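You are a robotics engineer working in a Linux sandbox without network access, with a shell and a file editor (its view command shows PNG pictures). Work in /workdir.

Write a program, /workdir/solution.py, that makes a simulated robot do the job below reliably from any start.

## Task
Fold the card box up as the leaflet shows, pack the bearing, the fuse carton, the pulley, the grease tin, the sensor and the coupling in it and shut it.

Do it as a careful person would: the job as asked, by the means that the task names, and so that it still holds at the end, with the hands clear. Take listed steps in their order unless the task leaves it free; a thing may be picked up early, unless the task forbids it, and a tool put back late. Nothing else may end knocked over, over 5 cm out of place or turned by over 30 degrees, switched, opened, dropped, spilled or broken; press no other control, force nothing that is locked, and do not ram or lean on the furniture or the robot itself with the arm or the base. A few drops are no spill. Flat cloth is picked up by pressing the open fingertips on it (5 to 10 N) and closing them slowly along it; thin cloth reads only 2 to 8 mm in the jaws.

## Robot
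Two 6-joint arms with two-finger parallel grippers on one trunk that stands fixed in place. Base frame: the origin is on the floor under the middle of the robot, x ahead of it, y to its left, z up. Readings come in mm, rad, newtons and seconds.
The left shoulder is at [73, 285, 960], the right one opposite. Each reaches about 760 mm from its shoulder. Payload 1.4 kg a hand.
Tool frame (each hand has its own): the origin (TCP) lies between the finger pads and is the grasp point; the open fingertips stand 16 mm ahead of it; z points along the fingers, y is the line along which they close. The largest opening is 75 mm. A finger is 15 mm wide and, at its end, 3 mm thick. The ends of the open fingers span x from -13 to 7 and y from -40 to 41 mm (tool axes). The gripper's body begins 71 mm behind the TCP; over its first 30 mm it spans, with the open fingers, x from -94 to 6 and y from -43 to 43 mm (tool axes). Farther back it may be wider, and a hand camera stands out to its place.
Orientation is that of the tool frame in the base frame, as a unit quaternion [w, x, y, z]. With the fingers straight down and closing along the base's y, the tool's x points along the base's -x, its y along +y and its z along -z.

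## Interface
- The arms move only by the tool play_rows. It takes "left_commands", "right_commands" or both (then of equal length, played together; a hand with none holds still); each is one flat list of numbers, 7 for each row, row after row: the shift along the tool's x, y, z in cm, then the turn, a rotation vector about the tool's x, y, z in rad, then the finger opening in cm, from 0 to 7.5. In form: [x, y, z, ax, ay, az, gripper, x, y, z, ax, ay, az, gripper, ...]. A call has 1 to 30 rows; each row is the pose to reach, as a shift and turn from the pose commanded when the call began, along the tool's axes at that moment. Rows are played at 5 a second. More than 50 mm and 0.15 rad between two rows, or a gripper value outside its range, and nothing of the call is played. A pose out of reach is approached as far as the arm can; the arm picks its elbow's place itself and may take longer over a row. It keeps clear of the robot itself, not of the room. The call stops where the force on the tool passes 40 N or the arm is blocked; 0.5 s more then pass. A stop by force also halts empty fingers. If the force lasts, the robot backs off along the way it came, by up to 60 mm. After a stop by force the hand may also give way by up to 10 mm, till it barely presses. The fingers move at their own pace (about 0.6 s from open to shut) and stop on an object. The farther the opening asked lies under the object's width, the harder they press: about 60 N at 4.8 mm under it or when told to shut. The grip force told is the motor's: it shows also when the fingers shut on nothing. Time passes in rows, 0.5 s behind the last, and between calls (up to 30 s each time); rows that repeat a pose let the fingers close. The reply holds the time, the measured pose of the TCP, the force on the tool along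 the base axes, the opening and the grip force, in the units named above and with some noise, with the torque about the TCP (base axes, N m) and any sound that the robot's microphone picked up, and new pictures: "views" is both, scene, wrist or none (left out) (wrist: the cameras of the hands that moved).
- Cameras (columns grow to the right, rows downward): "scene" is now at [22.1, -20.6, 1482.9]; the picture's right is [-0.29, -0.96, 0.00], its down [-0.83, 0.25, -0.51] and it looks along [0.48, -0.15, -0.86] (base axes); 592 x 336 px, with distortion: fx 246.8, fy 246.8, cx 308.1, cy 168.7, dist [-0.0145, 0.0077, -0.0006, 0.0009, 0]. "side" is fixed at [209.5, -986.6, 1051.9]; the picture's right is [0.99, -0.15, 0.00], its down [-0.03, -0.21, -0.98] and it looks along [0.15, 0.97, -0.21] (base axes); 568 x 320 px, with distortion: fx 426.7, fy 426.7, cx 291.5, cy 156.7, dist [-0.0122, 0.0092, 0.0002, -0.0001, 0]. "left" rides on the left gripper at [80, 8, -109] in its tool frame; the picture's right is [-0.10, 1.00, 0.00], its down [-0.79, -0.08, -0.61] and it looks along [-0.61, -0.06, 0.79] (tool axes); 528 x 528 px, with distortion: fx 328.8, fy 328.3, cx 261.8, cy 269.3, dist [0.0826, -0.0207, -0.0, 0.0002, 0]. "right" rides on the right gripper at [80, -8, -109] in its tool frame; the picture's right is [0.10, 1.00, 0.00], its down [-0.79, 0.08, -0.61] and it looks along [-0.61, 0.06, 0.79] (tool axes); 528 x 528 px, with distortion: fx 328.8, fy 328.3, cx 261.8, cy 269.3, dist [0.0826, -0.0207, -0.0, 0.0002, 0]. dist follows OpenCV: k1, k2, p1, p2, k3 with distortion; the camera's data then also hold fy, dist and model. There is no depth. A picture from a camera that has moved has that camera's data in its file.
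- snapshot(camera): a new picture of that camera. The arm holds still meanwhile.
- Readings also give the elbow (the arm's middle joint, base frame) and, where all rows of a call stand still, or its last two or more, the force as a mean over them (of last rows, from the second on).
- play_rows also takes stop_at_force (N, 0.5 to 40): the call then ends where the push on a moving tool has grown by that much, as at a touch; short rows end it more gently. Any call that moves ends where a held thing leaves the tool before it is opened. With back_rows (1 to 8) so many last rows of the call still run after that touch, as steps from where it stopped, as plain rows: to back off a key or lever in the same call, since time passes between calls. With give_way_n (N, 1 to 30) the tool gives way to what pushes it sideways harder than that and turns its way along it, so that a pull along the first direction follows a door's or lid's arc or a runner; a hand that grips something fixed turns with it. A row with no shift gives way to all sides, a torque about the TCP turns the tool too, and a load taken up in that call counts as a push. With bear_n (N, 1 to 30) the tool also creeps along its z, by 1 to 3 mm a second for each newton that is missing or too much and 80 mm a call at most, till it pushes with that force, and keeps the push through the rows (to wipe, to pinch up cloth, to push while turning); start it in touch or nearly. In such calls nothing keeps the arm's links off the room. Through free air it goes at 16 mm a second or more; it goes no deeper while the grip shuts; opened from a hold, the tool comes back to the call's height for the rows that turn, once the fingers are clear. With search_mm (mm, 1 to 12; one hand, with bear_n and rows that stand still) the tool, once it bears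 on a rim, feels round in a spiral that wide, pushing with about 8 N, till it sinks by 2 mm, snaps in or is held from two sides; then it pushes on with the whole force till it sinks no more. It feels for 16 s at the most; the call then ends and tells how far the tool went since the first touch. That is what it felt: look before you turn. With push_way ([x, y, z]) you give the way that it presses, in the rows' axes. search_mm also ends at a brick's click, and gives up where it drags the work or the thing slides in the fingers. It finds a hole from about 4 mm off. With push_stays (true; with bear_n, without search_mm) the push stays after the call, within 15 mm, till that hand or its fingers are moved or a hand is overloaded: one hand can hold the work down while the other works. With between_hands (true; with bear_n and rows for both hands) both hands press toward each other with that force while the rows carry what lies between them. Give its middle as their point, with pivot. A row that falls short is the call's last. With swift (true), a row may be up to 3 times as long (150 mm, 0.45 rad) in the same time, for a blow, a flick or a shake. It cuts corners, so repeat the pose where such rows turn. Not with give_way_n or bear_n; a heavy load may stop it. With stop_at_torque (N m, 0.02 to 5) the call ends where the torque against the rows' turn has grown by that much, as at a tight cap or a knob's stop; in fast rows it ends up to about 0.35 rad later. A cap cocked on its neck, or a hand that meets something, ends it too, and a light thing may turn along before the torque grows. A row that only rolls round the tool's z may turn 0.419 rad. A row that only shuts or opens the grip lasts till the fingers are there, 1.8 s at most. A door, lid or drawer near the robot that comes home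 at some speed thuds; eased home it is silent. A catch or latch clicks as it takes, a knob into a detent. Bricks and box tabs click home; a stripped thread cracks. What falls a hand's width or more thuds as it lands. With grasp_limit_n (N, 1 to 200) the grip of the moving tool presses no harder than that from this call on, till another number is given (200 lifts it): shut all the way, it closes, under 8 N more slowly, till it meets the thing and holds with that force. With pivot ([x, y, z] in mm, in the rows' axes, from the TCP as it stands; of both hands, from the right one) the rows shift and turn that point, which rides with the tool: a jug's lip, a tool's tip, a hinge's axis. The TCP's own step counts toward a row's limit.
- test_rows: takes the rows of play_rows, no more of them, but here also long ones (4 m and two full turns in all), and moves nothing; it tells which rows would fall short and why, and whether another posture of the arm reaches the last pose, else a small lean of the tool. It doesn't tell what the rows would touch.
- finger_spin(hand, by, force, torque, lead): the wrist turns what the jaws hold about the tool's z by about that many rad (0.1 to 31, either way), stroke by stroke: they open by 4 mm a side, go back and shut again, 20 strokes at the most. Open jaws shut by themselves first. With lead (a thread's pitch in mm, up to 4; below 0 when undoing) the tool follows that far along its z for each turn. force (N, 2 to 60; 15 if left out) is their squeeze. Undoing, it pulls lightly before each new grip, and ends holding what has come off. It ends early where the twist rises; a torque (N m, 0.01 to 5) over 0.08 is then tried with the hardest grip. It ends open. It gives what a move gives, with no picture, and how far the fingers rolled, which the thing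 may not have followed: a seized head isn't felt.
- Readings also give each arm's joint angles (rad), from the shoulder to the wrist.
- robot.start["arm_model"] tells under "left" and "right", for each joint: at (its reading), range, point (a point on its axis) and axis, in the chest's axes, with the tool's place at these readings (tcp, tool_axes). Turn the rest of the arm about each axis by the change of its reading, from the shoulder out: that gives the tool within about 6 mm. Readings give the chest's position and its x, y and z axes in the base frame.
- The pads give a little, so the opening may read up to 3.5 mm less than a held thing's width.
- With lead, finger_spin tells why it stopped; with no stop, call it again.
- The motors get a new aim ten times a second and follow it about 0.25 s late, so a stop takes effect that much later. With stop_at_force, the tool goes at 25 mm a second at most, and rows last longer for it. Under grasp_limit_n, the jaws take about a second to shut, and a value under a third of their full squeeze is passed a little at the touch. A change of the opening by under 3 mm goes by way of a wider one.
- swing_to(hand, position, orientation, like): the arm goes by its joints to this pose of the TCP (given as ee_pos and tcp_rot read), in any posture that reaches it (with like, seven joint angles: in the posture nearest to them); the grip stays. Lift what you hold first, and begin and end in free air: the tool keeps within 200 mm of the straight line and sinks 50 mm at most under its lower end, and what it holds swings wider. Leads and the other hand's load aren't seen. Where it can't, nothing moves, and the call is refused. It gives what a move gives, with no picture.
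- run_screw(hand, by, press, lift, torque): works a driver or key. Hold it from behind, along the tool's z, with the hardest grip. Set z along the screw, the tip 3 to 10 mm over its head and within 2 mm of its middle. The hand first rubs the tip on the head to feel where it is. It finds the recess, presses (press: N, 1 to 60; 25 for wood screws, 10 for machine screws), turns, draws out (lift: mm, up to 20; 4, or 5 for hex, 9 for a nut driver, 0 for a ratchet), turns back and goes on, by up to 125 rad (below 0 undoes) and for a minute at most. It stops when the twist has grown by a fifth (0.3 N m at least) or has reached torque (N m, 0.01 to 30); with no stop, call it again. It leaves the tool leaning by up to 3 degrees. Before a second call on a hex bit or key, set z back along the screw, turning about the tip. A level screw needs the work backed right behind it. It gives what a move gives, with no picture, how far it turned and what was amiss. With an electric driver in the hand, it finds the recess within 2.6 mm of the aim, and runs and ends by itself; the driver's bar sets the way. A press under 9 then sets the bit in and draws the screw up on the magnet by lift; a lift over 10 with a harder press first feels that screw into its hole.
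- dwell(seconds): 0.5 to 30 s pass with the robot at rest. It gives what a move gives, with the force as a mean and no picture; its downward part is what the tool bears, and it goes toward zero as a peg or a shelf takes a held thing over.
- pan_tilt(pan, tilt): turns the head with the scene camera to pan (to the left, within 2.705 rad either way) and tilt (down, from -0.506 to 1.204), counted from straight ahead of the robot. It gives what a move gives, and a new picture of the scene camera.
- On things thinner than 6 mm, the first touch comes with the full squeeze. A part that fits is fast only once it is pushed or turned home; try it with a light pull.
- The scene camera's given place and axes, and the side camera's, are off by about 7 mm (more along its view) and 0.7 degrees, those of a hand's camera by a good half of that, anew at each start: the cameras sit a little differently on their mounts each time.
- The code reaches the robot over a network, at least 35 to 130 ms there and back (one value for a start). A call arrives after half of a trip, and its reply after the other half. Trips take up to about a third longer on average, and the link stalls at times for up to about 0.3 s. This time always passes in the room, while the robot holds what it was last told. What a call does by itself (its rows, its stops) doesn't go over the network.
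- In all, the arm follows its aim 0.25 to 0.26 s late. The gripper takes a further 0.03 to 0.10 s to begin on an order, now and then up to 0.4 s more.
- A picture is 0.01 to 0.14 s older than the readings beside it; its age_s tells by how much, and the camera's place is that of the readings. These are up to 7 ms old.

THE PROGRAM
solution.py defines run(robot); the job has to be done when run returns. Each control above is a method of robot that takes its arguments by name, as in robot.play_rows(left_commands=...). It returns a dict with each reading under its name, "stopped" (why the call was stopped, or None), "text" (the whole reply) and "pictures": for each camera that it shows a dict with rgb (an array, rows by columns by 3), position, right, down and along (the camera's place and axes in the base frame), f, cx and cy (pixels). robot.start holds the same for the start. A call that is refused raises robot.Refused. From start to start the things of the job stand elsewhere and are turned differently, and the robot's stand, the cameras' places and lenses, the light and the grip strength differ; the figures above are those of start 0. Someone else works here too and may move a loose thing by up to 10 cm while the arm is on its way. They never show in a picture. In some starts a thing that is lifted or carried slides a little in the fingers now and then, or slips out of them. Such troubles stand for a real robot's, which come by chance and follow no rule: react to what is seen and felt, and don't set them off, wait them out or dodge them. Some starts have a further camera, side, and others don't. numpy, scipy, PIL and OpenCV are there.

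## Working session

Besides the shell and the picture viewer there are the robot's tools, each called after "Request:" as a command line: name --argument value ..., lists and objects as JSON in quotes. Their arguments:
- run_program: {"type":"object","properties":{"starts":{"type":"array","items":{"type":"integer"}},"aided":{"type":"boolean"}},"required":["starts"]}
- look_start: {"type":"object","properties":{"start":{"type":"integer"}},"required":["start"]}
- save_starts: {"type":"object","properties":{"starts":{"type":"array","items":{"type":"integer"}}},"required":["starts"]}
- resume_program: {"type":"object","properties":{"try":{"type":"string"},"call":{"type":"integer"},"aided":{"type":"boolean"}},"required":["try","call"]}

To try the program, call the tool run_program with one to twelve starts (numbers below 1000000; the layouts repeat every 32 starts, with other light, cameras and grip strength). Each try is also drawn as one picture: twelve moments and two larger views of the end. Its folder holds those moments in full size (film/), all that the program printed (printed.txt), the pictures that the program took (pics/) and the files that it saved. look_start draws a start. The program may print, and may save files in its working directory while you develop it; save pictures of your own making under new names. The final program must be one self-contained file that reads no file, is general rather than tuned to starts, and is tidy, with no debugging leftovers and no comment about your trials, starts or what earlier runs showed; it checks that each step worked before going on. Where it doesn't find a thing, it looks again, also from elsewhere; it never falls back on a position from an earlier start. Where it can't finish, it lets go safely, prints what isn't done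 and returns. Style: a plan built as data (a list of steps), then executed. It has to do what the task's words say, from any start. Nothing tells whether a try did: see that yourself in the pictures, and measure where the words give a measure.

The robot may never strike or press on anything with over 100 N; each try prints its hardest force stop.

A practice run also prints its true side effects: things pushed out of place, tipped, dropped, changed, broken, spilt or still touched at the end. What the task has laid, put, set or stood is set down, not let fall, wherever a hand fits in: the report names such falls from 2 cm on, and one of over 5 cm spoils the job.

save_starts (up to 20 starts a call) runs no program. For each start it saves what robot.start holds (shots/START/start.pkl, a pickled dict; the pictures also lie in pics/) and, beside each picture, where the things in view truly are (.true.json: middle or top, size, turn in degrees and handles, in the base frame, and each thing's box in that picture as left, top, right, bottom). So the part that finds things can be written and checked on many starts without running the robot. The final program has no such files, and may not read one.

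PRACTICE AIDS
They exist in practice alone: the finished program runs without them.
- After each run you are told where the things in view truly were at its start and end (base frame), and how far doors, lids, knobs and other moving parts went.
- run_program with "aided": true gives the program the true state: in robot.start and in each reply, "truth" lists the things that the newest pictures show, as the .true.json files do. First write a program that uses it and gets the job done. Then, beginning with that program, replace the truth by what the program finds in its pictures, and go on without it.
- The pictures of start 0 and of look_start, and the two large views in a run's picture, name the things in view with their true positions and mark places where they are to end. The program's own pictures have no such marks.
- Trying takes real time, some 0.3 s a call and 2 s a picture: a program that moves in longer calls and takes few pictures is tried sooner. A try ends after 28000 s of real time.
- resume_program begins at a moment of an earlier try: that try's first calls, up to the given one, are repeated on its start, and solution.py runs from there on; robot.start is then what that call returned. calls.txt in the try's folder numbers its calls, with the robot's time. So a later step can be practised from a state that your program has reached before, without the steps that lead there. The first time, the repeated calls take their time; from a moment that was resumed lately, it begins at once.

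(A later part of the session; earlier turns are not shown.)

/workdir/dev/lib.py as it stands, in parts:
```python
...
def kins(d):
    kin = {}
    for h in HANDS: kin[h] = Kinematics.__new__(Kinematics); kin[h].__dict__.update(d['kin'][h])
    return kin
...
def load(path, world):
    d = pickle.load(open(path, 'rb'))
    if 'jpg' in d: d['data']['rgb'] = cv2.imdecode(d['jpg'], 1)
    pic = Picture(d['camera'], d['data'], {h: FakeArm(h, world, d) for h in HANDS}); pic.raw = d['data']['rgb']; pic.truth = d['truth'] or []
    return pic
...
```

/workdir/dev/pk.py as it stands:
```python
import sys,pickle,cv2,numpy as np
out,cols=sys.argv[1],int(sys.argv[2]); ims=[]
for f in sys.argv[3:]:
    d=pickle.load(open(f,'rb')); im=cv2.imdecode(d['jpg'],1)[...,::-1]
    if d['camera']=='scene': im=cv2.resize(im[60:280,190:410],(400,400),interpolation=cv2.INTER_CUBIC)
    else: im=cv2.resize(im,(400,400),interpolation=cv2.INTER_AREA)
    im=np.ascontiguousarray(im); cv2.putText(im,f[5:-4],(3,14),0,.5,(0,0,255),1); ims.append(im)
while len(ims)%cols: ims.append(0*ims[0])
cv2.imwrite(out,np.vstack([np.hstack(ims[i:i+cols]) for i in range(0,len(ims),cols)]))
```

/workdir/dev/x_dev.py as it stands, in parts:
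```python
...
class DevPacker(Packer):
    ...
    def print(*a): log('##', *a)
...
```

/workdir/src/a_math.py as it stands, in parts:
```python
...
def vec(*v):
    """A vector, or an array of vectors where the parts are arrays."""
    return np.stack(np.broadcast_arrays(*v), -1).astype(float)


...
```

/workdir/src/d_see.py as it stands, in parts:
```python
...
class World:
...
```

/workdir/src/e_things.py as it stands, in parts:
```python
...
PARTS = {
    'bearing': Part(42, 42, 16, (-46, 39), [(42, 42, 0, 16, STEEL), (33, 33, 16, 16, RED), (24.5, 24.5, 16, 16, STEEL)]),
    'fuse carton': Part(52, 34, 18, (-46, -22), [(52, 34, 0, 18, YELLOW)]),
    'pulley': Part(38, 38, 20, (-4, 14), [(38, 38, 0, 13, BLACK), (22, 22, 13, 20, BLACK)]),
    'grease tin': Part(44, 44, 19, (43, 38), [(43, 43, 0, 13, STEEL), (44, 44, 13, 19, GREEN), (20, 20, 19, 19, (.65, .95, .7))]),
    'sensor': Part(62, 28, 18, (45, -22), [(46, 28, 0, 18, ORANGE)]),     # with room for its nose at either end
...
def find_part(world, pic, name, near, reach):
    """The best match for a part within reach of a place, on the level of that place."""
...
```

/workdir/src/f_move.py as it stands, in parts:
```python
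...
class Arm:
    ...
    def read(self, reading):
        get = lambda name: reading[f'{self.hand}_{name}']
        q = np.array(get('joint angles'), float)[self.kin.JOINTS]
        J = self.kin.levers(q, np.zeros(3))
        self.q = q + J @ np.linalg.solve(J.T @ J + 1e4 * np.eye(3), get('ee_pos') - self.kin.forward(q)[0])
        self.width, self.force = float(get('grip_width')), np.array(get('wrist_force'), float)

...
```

View /tmp/a.png

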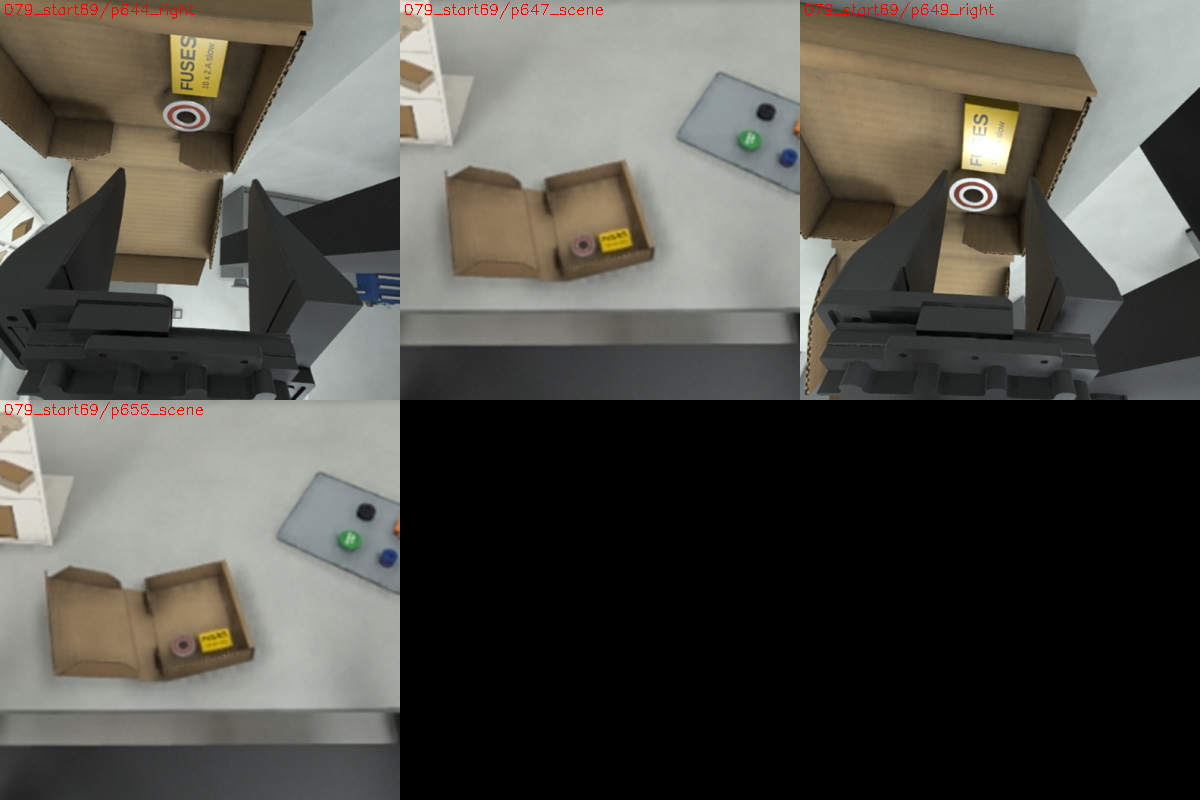

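```bash
cd /workdir; F='s/(side_.|ear_..|front|top|inner|wing_.):[0-9-]+(\([0-9-]+\))? //g'; echo 76; awk '/== pack the pulley/{p=1} /== pack the coupling/{p=0} p' runs/079_start76/log.txt | grep -v "settle\|glance" | sed -E "$F" | cut -c1-120 | awk '!/transfer/ || ++n%7==3 || n%7==6'; echo 89;  awk '/== pack the sensor/{p=1} /== pack the coupling/{p=0} p' runs/079_start89/log.txt | grep -v "settle\|glance" | sed -E "$F" | cut -c1-120| awk '!/transfer/ || ++n%7==3 || n%7==6'; echo 71; awk '/== shut the lid/{p=1} p' runs/079_start71/log.txt | grep -v "settle\|glance" | sed -E "$F" | cut -c1-190 | head -36
```

```text
76
== pack the pulley
  station [379 90 13]3.0 1 1.2s
## pack the pulley: the pulley does not lie still
SURVEY 618 t 1527 cpu 264 [379 90 13] [4.7 1.8 0.4] back:42(43) tuck:65(66) lying 4 packed 2
== pack the pulley
  station [379 90 13]3.0 1 1.6s
  625 transfer right at [141 -251 10] err [-1 2 -1] z [34 4 -94] w 36.2
  632 transfer right at [-2 18 12] err [-1 4 7] z [34 0 -94] w 36.2
SURVEY 636 t 1559 cpu 267 [379 90 13] [4.9 1.8 0.4] back:42(43) tuck:65(66) lying 3 packed 3
== pack the grease tin
  station [379 90 13]3.1 1 1.0s
  643 transfer right at [103 -332 9] err [-1 4 -2] z [47 -3 -88] w 42.6
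  650 transfer right at [42 46 15] err [-2 5 9] z [12 45 -88] w 42.6
SURVEY 654 t 1592 cpu 270 [379 90 13] [4.5 1.9 0.4] back:42(43) tuck:65(66) lying 2 packed 4
== pack the sensor
  station [379 90 13]2.4 1 0.7s
  660 transfer right at [215 -291 10] err [-2 -1 -2] z [54 -19 -82] w 51.2
  666 transfer right at [27 -297 10] err [0 2 2] z [56 -13 -82] w 51.2
SURVEY 670 t 1620 cpu 273 [379 90 13] [4.8 1.9 0.4] back:42(43) tuck:65(66) lying 2 packed 4
== pack the sensor
  station [379 90 13]1.9 1 0.6s
  677 transfer right at [28 -284 11] err [2 3 0] z [9 33 -94] w 27.2
  684 transfer right at [43 -16 8] err [-2 3 2] z [0 34 -94] w 27.2
## pack the sensor: the sensor is not where it should be
SURVEY 689 t 1656 cpu 283 [379 90 13] [4.6 2.1 0.4] back:42(43) tuck:65(66) lying 2 packed 4
== pack the sensor
  station [379 90 13]2.1 1 0.6s
  696 transfer left at [43 -26 8] err [1 1 -2] z [0 -34 -94] w 27.2
  704 transfer left at [47 -26 9] err [2 -1 3] z [0 -34 -94] w 27.2
SURVEY 708 t 1689 cpu 286 [379 90 13] [4.6 2.1 0.4] back:42(43) tuck:65(66) lying 1 packed 5
89
== pack the sensor
  station [402 54 14]1.9 1 0.6s
  667 transfer right at [-115 -255 10] err [0 0 0] z [32 13 -94] w 27.2
  674 transfer right at [45 -15 9] err [0 5 4] z [0 34 -94] w 27.2
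## pack the sensor: the sensor is not where it should be
SURVEY 678 t 1703 cpu 292 [404 55 14] [11.   3.6  0.5] back:40 tuck:67(67) lying 2 packed 4
== pack the sensor
  station [404 55 14]1.9 1 0.6s
  684 transfer left at [39 -18 7] err [-2 1 -2] z [0 -34 -94] w 27.4
  692 transfer left at [45 -27 11] err [0 -3 5] z [0 -34 -94] w 27.2
SURVEY 696 t 1736 cpu 295 [404 55 14] [10.6  3.7  0.4] back:40 tuck:66(67) lying 1 packed 5
71
== shut the lid
  station [392 93 -7]1.5 1 1.1s
> 732 left p [0 210 180] z [41 0 -91] x [-91 0 -41] hold [83 -66 55] [-44 44 -78] [-20 80 57] -13
  744 shut at [2 12 168] err [2 -6 3] felt [1 -1 -4] w 74.8 hold [-4 5 -3] tuck:67 lid:14 box [383 91 741 -7 0]
  745 shut at [2 -48 104] err [2 -3 -2] felt [0 -1 -3] w 74.8 hold [-3 4 -3] tuck:67 lid:57 box [383 91 741 -7 0]
  746 level at [2 -48 104] err [2 -3 -2] felt [0 -1 -3] w 74.8 hold [-3 4 -3] tuck:67 lid:57 box [383 91 741 -7 0]
  747 level at [2 -48 105] err [2 -3 -3] felt [0 -1 -3] w 74.8 hold [-3 3 -3] tuck:67 lid:57 box [383 91 741 -7 0]
  748 shut at [2 -56 93] err [2 -4 -1] felt [0 -1 -3] w 74.8 hold [-3 4 -3] tuck:67 lid:64 box [383 91 741 -7 0]
  749 shut at [3 -42 94] err [3 -2 -2] felt [1 1 -4] w 52.8 hold [-3 4 -3] tuck:77 lid:68 box [383 91 741 -7 0]
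  750 shut at [1 -34 94] err [1 2 -2] felt [0 2 -3] w 42.9 hold [-4 3 -4] tuck:95 lid:70 box [383 91 741 -7 0]
  751 shut at [1 -37 81] err [1 3 -1] felt [1 2 -4] w 42.5 hold [-4 3 -4] tuck:98 lid:76 box [383 91 741 -7 0]
  752 shut at [0 -40 70] err [0 3 -1] felt [0 2 -4] w 42.5 hold [-4 3 -4] tuck:95 lid:81 box [383 91 741 -7 0]
## shut the lid: the right hand cannot reach
   !! 754 ['left hand out of reach, approached as far as the arm can: row 5 (row 5: the arm would meet the other arm; short by 8.0 mm and 0.0 rad)']
SURVEY 766 t 1818 cpu 292 [403 111 1] [7.6 1.5 0.6] back:32(33) lid:34(33) tuck:55(54) lying 0 packed 6 [-50 -19 90] [-8 16 6] [38 40 6] [43 -22 90] [4 -30 6] [-49 37 6]
== shut the lid
  station [403 111 1]2.3 1 1.1s
> 766 left p [0 160 216] z [56 0 -83] x [-83 0 -56] hold [84 -66 56] [-30 65 -69] [-29 63 72] -13
  779 shut at [0 -30 147] err [0 -4 -4] felt [-1 0 2] w 74.6 hold [-4 2 -3] tuck:58 lid:58 box [395 110 741 0 0]
  780 shut at [-2 -47 99] err [-2 -3 -7] felt [0 0 1] w 74.6 hold [-3 2 -3] tuck:58 lid:68 box [395 110 741 0 0]
  781 level at [-2 -47 99] err [-2 -3 -7] felt [0 0 1] w 74.6 hold [-3 2 -3] tuck:58 lid:68 box [395 110 741 0 0]
  782 level at [-5 -46 103] err [-5 -1 -11] felt [0 -1 1] w 74.6 hold [-3 2 -3] tuck:58 lid:66 box [395 110 741 0 0]
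  783 level at [-4 -47 109] err [-4 -2 -9] felt [0 0 1] w 74.6 hold [-3 2 -3] tuck:58 lid:64 box [395 110 741 0 0]
  784 level at [-1 -48 108] err [-1 -4 -7] felt [-1 0 1] w 74.6 hold [-3 2 -3] tuck:58 lid:65 box [395 110 741 0 0]
  785 shut at [-4 -52 92] err [-4 0 -9] felt [-1 0 1] w 74.6 hold [-3 2 -3] tuck:58 lid:70 box [395 110 741 0 0]
  786 shut at [-3 -36 93] err [-3 5 -11] felt [-1 2 1] w 52.8 hold [-3 2 -3] tuck:88 lid:71 box [395 110 741 0 0]
  787 shut at [-3 -30 98] err [-3 6 -6] felt [-1 3 1] w 43.1 hold [-4 2 -3] tuck:105 lid:69 box [395 110 741 0 0]
  788 shut at [-3 -32 83] err [-3 9 -6] felt [-1 3 0] w 39.8 hold [-4 2 -3] tuck:116 lid:74 box [395 110 741 0 0]
  789 shut at [-4 -30 73] err [-4 13 -6] felt [-1 2 0] w 42.7 hold [-4 2 -3] tuck:121 lid:78 box [395 110 741 0 0]
## shut the lid: the right hand cannot reach
SURVEY 801 t 1882 cpu 299 [403 115 0] [8.1 3.8 0.5] back:49(49) lid:45(44) tuck:67(69) lying 0 packed 6 [-50 -19 90] [-8 16 6] [38 40 6] [43 -22 90] [4 -30 6] [-49 37 6]
== shut the lid
  station [403 115 0]2.3 1 0.8s
> 801 left p [-20 82 239] z [41 0 -91] x [-91 0 -41] hold [84 -66 56] [-30 65 -69] [-29 63 72] -13
  812 shut at [-18 -46 139] err [2 -3 2] felt [0 -1 0] w 74.8 hold [-4 3 -3] tuck:69 lid:59 box [395 111 741 0 0]
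  813 shut at [-22 -49 104] err [-2 -4 -2] felt [0 0 -1] w 74.8 hold [-3 1 -3] tuck:69 lid:66 box [395 111 741 0 0]
```

```bash
cd /workdir; cat > /tmp/t21.py <<'EOF'
exec(open('/workdir/dev/lib.py').read())
def world_of(f):
    d=pickle.load(open(f,'rb')); w=World(kins(d)); w.x=d['x'].copy(); w.P=np.float64(d['P']); return w,load(f,w)
for pat,name in (('69/p644*','fuse carton'),('69/p649*','fuse carton'),('76/p68[5-8]*','sensor'),('89/p67[5-7]*','sensor'),('76/p60[5-9]_right*','pulley'),('76/p61[0-7]_right*','pulley')):
  for f in sorted(glob.glob('runs/079_start'+pat)):
    w,pic=world_of(f)
    t=[t for t in pic.truth if t['name']==name]
    if not t: print(f,'no truth'); continue
    t=t[0]
    s=find_part(w,pic,name,vec(t['centre'][0]+4,t['centre'][1]+3,743),25)
    print(f,t['centre'],f"{s.score:.2f} {np.round(s.foot)} {s.yaw}",{o[:4]:round(find_part(w,pic,o,s.foot,6).score,2) for o in PARTS if o!=name})
EOF
python3 /tmp/t21.py; awk '/== fold the front left/{p=1} /== fold the back left/{p=0} p' runs/079_start91/log.txt | grep -v "settle\|glance\|carry" | sed -E 's/(side_r|ear_.r):[0-9-]+(\([0-9-]+\))? //g; s/box \[.*//' | cut -c1-150
```

```text
runs/079_start69/p644_right.pkl [361.0, 8.0, 752.0] 0.36 [361.  11. 743.] 104.0 {'bear': 0.0, 'pull': 0.0, 'grea': 0.01, 'sens': 0.09, 'coup': 0.0}
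runs/079_start69/p649_right.pkl [361.0, 8.0, 752.0] 0.20 [375. -13. 743.] 16.0 {'bear': 0.0, 'pull': 0.0, 'grea': 0.0, 'sens': 0.21, 'coup': 0.0}
runs/079_start76/p686_right.pkl [421.0, 72.0, 752.0] 0.24 [420.  52. 743.] 4.0 {'bear': 0.0, 'fuse': 0.04, 'pull': 0.0, 'grea': 0.0, 'coup': 0.0}
runs/079_start89/p676_right.pkl [438.0, 51.0, 752.0] 0.35 [448.  30. 743.] 12.0 {'bear': 0.0, 'fuse': 0.05, 'pull': 0.0, 'grea': 0.0, 'coup': 0.0}
runs/079_start76/p606_right.pkl [568.0, -128.0, 754.0] 0.00 [ 572. -125.  743.] 0.0 {'bear': 0.0, 'fuse': 0.0, 'grea': 0.0, 'sens': 0.0, 'coup': 0.0}
runs/079_start76/p610_right.pkl [568.0, -128.0, 754.0] 0.00 [ 572. -125.  743.] 0.0 {'bear': 0.0, 'fuse': 0.0, 'grea': 0.0, 'sens': 0.0, 'coup': 0.0}
runs/079_start76/p612_right.pkl [568.0, -128.0, 754.0] 0.00 [ 572. -125.  743.] 0.0 {'bear': 0.0, 'fuse': 0.0, 'grea': 0.0, 'sens': 0.0, 'coup': 0.0}
runs/079_start76/p614_right.pkl [568.0, -128.0, 754.0] 0.00 [ 572. -125.  743.] 0.0 {'bear': 0.0, 'fuse': 0.0, 'grea': 0.0, 'sens': 0.0, 'coup': 0.0}
== fold the front left ear in
  station [419 81 -89]2.2 1 2.2s
> 273 left p [-80 -108 81] z [11 -15 -98] x [-66 73 -19] hold [36 22 5] [-45 10 -89] [66 -63 -41] -12
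  285 twist at [-76 -33 34] err [-3 9 2] felt [0 0 -3] w 12.7 hold [-2 -4 -2] side_l:90 ear_fl:-40 
  287 twist at [-56 -71 84] err [3 4 2] felt [0 0 -2] w 18.5 hold [-2 -3 -2] ear_fl:-40 side_l:90 
SURVEY 297 t 729 cpu 114 [420 80 -89] [ 6.8 -3.5 -0.2] side_l:88(90) ear_fl:7(-40) ear_bl:-38(-40) lying 6 packed 0
== fold the front left ear in
  station [420 80 -89]2.5 1 1.5s
> 297 left p [-90 -109 81] z [4 0 -100] x [-67 74 -3] hold [36 22 5] [-57 -6 -82] [66 -64 -41] -12
  310 twist at [-78 -36 36] err [-5 7 4] felt [0 0 0] w 12.2 hold [1 0 -2] side_l:90 ear_fl:-40 
  312 twist at [-60 -72 86] err [-1 3 4] felt [0 0 -1] w 19.4 hold [1 1 -2] ear_fl:-40 side_l:90 
SURVEY 322 t 794 cpu 120 [418 81 -89] [ 4.8 -3.2 -0.4] side_l:89(90) ear_fl:10(-40) ear_bl:-38(-40) lying 6 packed 0
== fold the front left ear in
  station [418 81 -89]2.7 [418 81 -89]2.7 [388 96 -104]inf [418 126 -89]3.2 [388 51 -104]4.0 [388 141 -104]inf [418 96 -97]3.9 7 7.6s
> 322 left p [-87 -108 81] z [16 -15 -98] x [-65 73 -22] hold [36 22 5] [-45 10 -89] [66 -63 -41] -12
  335 twist at [-74 -35 36] err [-1 7 5] felt [0 1 -4] w 12.0 hold [4 -2 -3] side_l:90 ear_fl:-40 
  337 twist at [-55 -73 87] err [3 2 4] felt [0 0 -3] w 19.2 hold [4 -1 -2] ear_fl:-40 side_l:90 
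SURVEY 347 t 866 cpu 133 [420 80 -89] [ 7.  -4.  -0.3] side_l:89(90) ear_fl:-41(-40) ear_bl:-39(-40) lying 6 packed 0
== fold the front left ear in
  station [420 80 -89]2.9 [420 80 -89]2.9 [405 95 -97]inf [420 125 -89]inf [375 95 -104]inf [390 50 -104]inf [390 95 -89]2.9 [390 140 -104]inf [420 17
> 347 left p [-117 -100 80] z [18 -13 -97] x [-74 63 -23] hold [36 22 5] [-45 10 -89] [66 -64 -41] -12
  359 twist at [-75 -34 36] err [-2 9 4] felt [0 0 -2] w 19.7 hold [-1 -2 -2] side_l:92 ear_fl:-11 
  361 twist at [-56 -72 86] err [3 3 4] felt [0 0 -2] w 18.5 hold [-1 -1 -2] ear_fl:-11 side_l:91 
SURVEY 371 t 940 cpu 150 [420 79 -89] [ 6.9 -4.7 -0.3] side_l:90(91) ear_fl:-12(-11) ear_bl:-38(-40) lying 6 packed 0
== fold the front left ear in
  station [420 79 -89]3.0 [420 94 -89]3.7 [405 94 -97]inf [375 94 -104]inf [420 139 -89]inf [390 49 -104]3.7 [390 94 -89]3.0 [390 139 -104]inf [435 94
> 371 left p [-98 -108 81] z [22 -7 -97] x [-64 74 -20] hold [36 22 5] [-45 10 -89] [65 -64 -41] -12
  381 twist at [-76 -42 38] err [-2 0 6] felt [-1 1 -3] w 12.2 hold [-1 -4 -2] ear_fl:144 side_l:87 
  383 twist at [-59 -72 88] err [-1 3 6] felt [0 0 -1] w 19.4 hold [-2 -4 -2] ear_fl:86 side_l:88 
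SURVEY 393 t 1014 cpu 168 [419 80 -89] [ 5.5 -4.2 -0.5] side_l:87(88) ear_fl:86(86) ear_bl:-37(-40) lying 6 packed 0
```

```bash
cd /workdir; for s in 76 91 80 64 71 89 106 95 92 67 94 69; do awk '/== raise the left side/{p=1} /== fold/{p=0} p' runs/079_start$s/log.txt | awk '/reached/{printf "%s ", $2} /^>/{printf "%s ", $0} END {print ""}' | sed -E 's/> [0-9]+ //; s/ p \[[^]]*\]//; s/(hold \[[^]]*\]) \[[^]]*\] \[[^]]*\]/\1/'; done;  awk '/== shut the lid/{p=1} p' runs/079_start89/log.txt | grep -v "settle\|glance" | sed -E 's/(side_.|ear_..|front|top|inner|wing_.):[0-9-]+(\([0-9-]+\))? //g' | cut -c1-170 | head -16; grep -B6 "pulley was missed" runs/079_start64/log.txt | cut -c1-120
```

```text
left z [50 29 -82] x [15 -96 -25] hold [0 0 4] -20 131 135 139 143 146 149 
left z [57 0 -82] x [0 -100 0] hold [0 0 4] -20 132 136 140 143 148 
left z [57 0 -82] x [0 -100 0] hold [0 0 4] -20 132 135 140 142 145 148 
left z [57 0 -82] x [0 -100 0] hold [0 0 4] -20 134 138 141 145 146 148 
left z [57 0 -82] x [82 0 57] hold [36 22 4] -20 133 137 141 142 144 145 146 
left z [57 0 -82] x [0 -100 0] hold [36 -22 4] -20 134 137 138 141 142 143 144 
left z [57 0 -82] x [0 -100 0] hold [36 -22 4] -20 135 138 140 141 142 144 145 
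left z [42 0 -91] x [0 -100 0] hold [18 -22 4] -20 134 136 138 140 141 142 142 
left z [57 0 -82] x [0 -100 0] hold [0 0 4] -20 136 140 143 145 146 
left z [57 0 -82] x [0 -100 0] hold [36 -22 4] -20 133 134 138 141 143 145 145 
left z [57 0 -82] x [0 -100 0] hold [0 0 4] -20 131 132 135 137 140 140 140 
left z [57 0 -82] x [0 -100 0] hold [0 0 4] -20 134 137 140 142 143 146 
== shut the lid
  station [437 175 14]1.1 1 0.5s
> 737 left p [0 207 181] z [0 0 -100] x [-100 0 0] hold [-82 -70 55] [51 51 -69] [84 -47 27] -13
  748 shut at [1 15 158] err [1 -3 -5] felt [0 0 4] w 75.0 hold [-8 4 -6] tuck:67 lid:12 box [427 173 742 14 0]
  749 shut at [0 -46 100] err [0 -1 -4] felt [0 -1 2] w 75.0 hold [-8 5 -6] tuck:67 lid:57 box [427 173 741 14 0]
  750 level at [0 -46 100] err [0 -1 -4] felt [0 -1 2] w 75.0 hold [-8 5 -6] tuck:67 lid:57 box [427 173 741 14 0]
  751 level at [-1 -46 102] err [-1 -1 -7] felt [0 -1 3] w 75.0 hold [-8 5 -6] tuck:67 lid:57 box [427 173 741 14 0]
  752 level at [0 -46 105] err [0 -1 -6] felt [0 -1 3] w 75.0 hold [-8 5 -6] tuck:67 lid:55 box [427 173 741 14 0]
  753 shut at [-1 -53 91] err [-1 -1 -6] felt [0 -1 2] w 75.0 hold [-8 4 -6] tuck:67 lid:62 box [427 173 741 14 0]
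   lag left [2 9 4] 10 0.02 [-15 6 -24 29 16 -21] [-1 0 1] 2
   lag right [-43 -56 -73] 102 0.33 [-7 50 48 225 -42 38] [0 0 -1] 2
   !! 754 ['stopped in row 2 (right hand): the arm was blocked; the commanded pose is now the measured one']
  754 shut at [1 -38 90] err [1 3 -9] felt [0 0 0] w 53.3 hold [-1 5 2] tuck:85 lid:70 box [427 173 741 14 0]
## shut the lid: stopped in row 2 (right hand): the arm was blocked; the commanded pose is now the measured one
   !! 765 ['right hand out of reach, approached as far as the arm can: row 17 (row 17: joint 4 at its end (1 is at the shoulder); short by 7.0 mm and 0.017 rad)']
SURVEY 766 t 1881 cpu 309 [440 189 18] [10.5  4.2  0.1] back:35(35) lid:26(25) tuck:53(54) lying 0 packed 6 [-48 46 -14] [-50 -22 90] [-9 22 -14] [37 42 -14] [48 -23 90] 
== pack the pulley
  station [380 84 -12]2.3 1 1.2s
  620 transfer right at [182 -350 22] err [-4 3 -1] z [0 0 -100] w 67.7
   settle right [4 -2 7 0 -5 6] [4 13 8 -9 -9 9] [-2.6  2.3 -1.1] [-1.8  0.6 -1.4]
  623 transfer right at [185 -349 11] err [0 4 2] z [0 0 -100] w 67.7
  624 transfer right at [186 -349 8] err [0 4 -1] z [0 0 -100] w 0.0
## pack the pulley: the pulley was missed
```

```bash
cd /workdir; python3 dev/pk.py /tmp/a.png 3 runs/079_start76/p6{06,10,14}_right.pkl runs/079_start76/p686_right.pkl runs/079_start89/p676_right.pkl runs/079_start64/p61[5-9]_right.pkl | tail -1; python3 - <<'EOF'
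import pickle,glob
for f in sorted(glob.glob('/workdir/runs/079_start76/p6[012]*'))+sorted(glob.glob('/workdir/runs/079_start64/p6[123]*'))[:8]:
    d=pickle.load(open(f,'rb')); print(f[-24:],[t['centre'] for t in d['truth'] if t['name']=='pulley'],end='; ')
EOF
```

```text
9_start76/p600_right.pkl [[568.0, -128.0, 754.0]]; 9_start76/p606_right.pkl [[568.0, -128.0, 754.0]]; 9_start76/p608_scene.pkl [[568.0, -128.0, 754.0]]; 9_start76/p610_right.pkl [[568.0, -128.0, 754.0]]; 9_start76/p612_right.pkl [[568.0, -128.0, 754.0]]; 9_start76/p614_right.pkl [[568.0, -128.0, 754.0]]; 9_start76/p618_scene.pkl [[568.0, -128.0, 754.0]]; 9_start76/p620_right.pkl [[568.0, -128.0, 754.0]]; 9_start76/p628_right.pkl [[362.0, 99.0, 806.0]]; 9_start64/p610_right.pkl [[480.0, -301.0, 754.0]]; 9_start64/p615_right.pkl [[480.0, -301.0, 754.0]]; 9_start64/p617_scene.pkl [[480.0, -301.0, 754.0]]; 9_start64/p619_right.pkl [[480.0, -301.0, 754.0]]; 9_start64/p628_scene.pkl [[490.0, -205.0, 754.0]]; 9_start64/p630_right.pkl [[490.0, -205.0, 754.0]]; 9_start64/p637_right.pkl [[375.0, 98.0, 821.0]]; 
```

View /tmp/a.png

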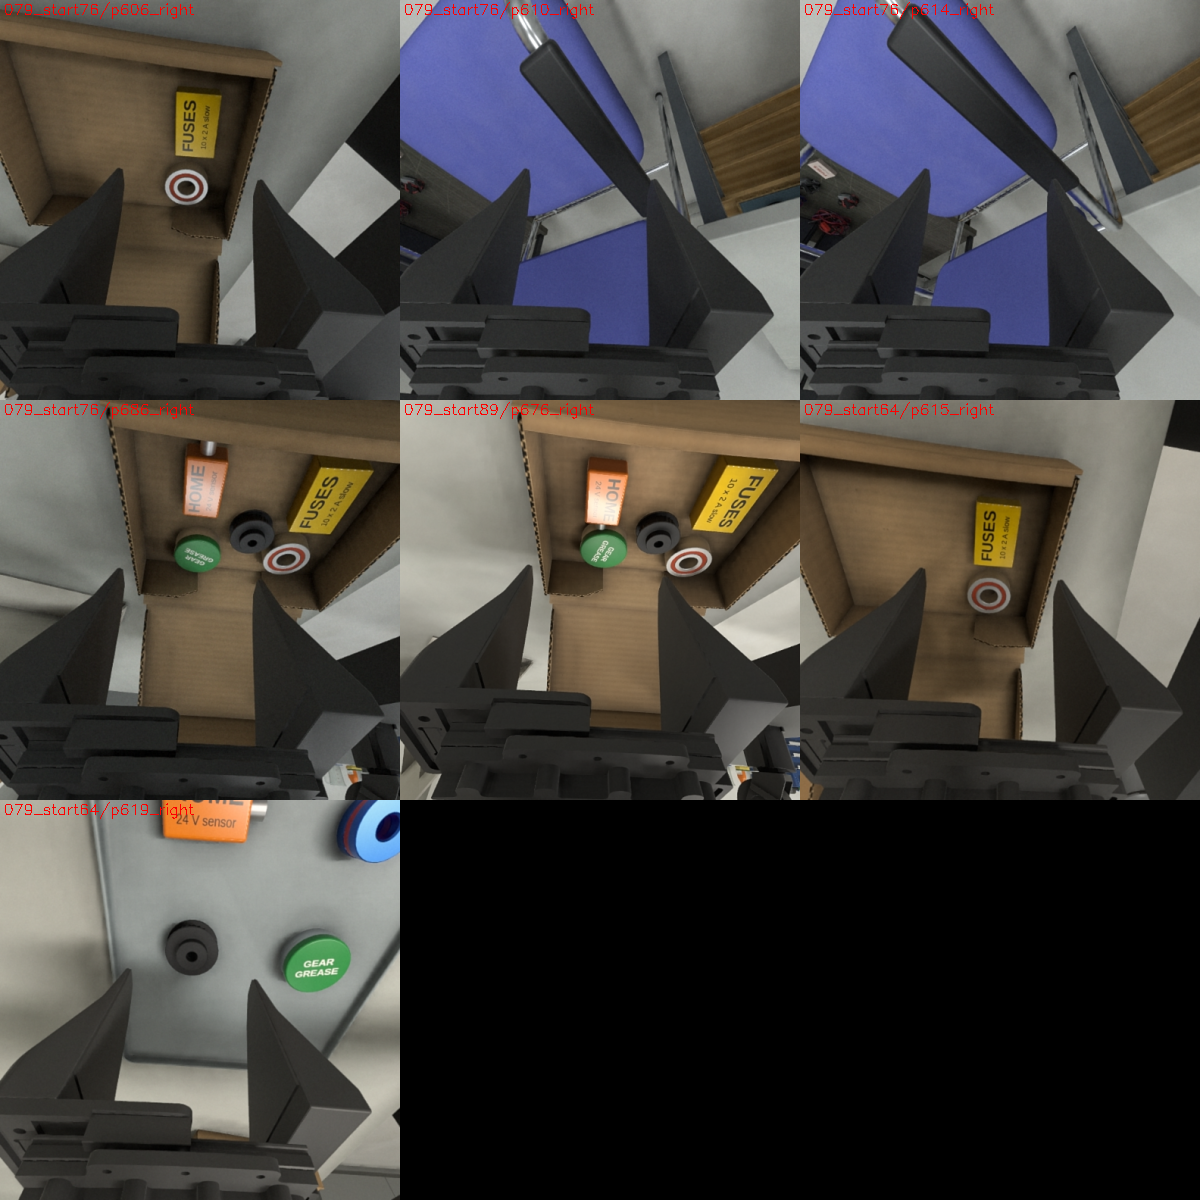

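```bash
cd /workdir; python3 - <<'EOF'
import pickle,glob,numpy as np
fs=sorted(glob.glob('/workdir/runs/079_start76/state_*.pkl'),key=lambda f:int(f.split('_')[-1][:-4]))
exec(open('/workdir/dev/lib.py').read())
for f in fs:
    d=pickle.load(open(f,'rb')); v=d['lying'].get('pulley'); print(f.split('_')[-1][:-4], v and (round(v[0],2), np.round(v[1][:2]).tolist()), end='; ')
EOF
grep -n "def ground\|class Picture" -A14 src/d_see.py | head -80; python3 dev/pk.py /tmp/a.png 2 runs/079_start76/p608_scene.pkl runs/079_start76/p618_scene.pkl | tail -1
```

```text
44 (0.97, [570.0, -120.0]); 70 (0.97, [570.0, -120.0]); 96 (0.97, [570.0, -120.0]); 120 (0.97, [570.0, -120.0]); 145 (0.98, [570.0, -120.0]); 159 (0.98, [570.0, -120.0]); 179 (0.99, [570.0, -120.0]); 204 (0.97, [572.0, -120.0]); 228 (0.98, [570.0, -120.0]); 244 (0.98, [570.0, -120.0]); 269 (0.98, [570.0, -120.0]); 285 (0.98, [575.0, -130.0]); 309 (0.97, [572.0, -130.0]); 325 (0.97, [572.0, -130.0]); 359 (0.98, [572.0, -130.0]); 375 (0.98, [575.0, -130.0]); 412 (0.97, [572.0, -130.0]); 428 (0.97, [572.0, -130.0]); 452 (0.97, [575.0, -130.0]); 468 (0.49, [-15.0, -598.0]); 495 (0.48, [-15.0, -598.0]); 519 (0.48, [-15.0, -598.0]); 536 (0.49, [-15.0, -598.0]); 562 (0.49, [-15.0, -598.0]); 572 (0.47, [-15.0, -598.0]); 590 (0.49, [-15.0, -598.0]); 608 (0.5, [-15.0, -598.0]); 618 (0.97, [575.0, -130.0]); 636 None; 654 None; 670 None; 689 None; 708 None; 726 None; 730 None; 763 None; 777 None; 104:class Picture:
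105-    """One picture, with its colours taken relative to the grey table, and with the arms masked."""
106-
107-    def __init__(self, camera, data, arms):
108-        self.camera, arm = camera, arms.get(camera)
109-        self.joints, self.slack = (arm.q.copy(), arm.slack) if arm else (None, None)
110-        self.R = Rotation.from_matrix(np.array([data['right'], data['down'], data['along']]).T).as_matrix()
111-        self.t = np.array(data['position'], float)
112-        self.K = np.array([[data['f'], 0, data['cx']], [0, data.get('fy', data['f']), data['cy']], [0, 0, 1]])
113-        self.dist = np.array(data.get('dist', np.zeros(5)), float)
114-        rgb = cv2.GaussianBlur(data['rgb'].astype(np.float32), (0, 0), .6) + 2
115-        white = rgb[490:520, 200:330].mean((0, 1)) / .27 if arm else np.median(rgb[::4, ::4], (0, 1))
116-        self.rgb = rgb / white
117-        grey, warm = self.rgb.mean(2), self.rgb[..., 0] - self.rgb[..., 2]
118-        self.card = np.clip((cv2.blur(warm, (2, 2)) / grey - .12) / .16, 0, 1)
--
352:    def ground(self, pic, xs, ys, height):
353-        """The pixels at which a level grid of points shows."""
354-        R, t = self.camera(pic)
355-        return pic.pixels((vec(xs[:, None], ys, TABLE + height) - t) @ R)
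356-
357-    def locate(self, pic, yaws):
358-        """Find the box anywhere on the table by its silhouette. Tells how much of it matches."""
359-        xs, ys, eye = np.arange(-150, 1050, 5.), np.arange(-650, 950, 5.), self.camera(pic)[1] - TABLE * EZ
360-        seen = sample(np.float32((2 * pic.card - 1) * (1 - pic.hidden)), self.ground(pic, xs, ys, 0))
361-        corners, middle, best = panel_corners(self.angles()), vec(*self.pose[:2], 0), (-np.inf,)
362-        for yaw in yaws:
363-            shape = np.zeros((160, 160), np.uint8)
364-            for points in corners:
365-                rays = points @ rz(yaw).T + middle - eye
366-                cv2.fillPoly(shape, [np.int32(((eye - middle - rays * eye[2] / rays[:, 2:])[:, 1::-1] / 5 + 80) * 16)], 1, shift=4)
```

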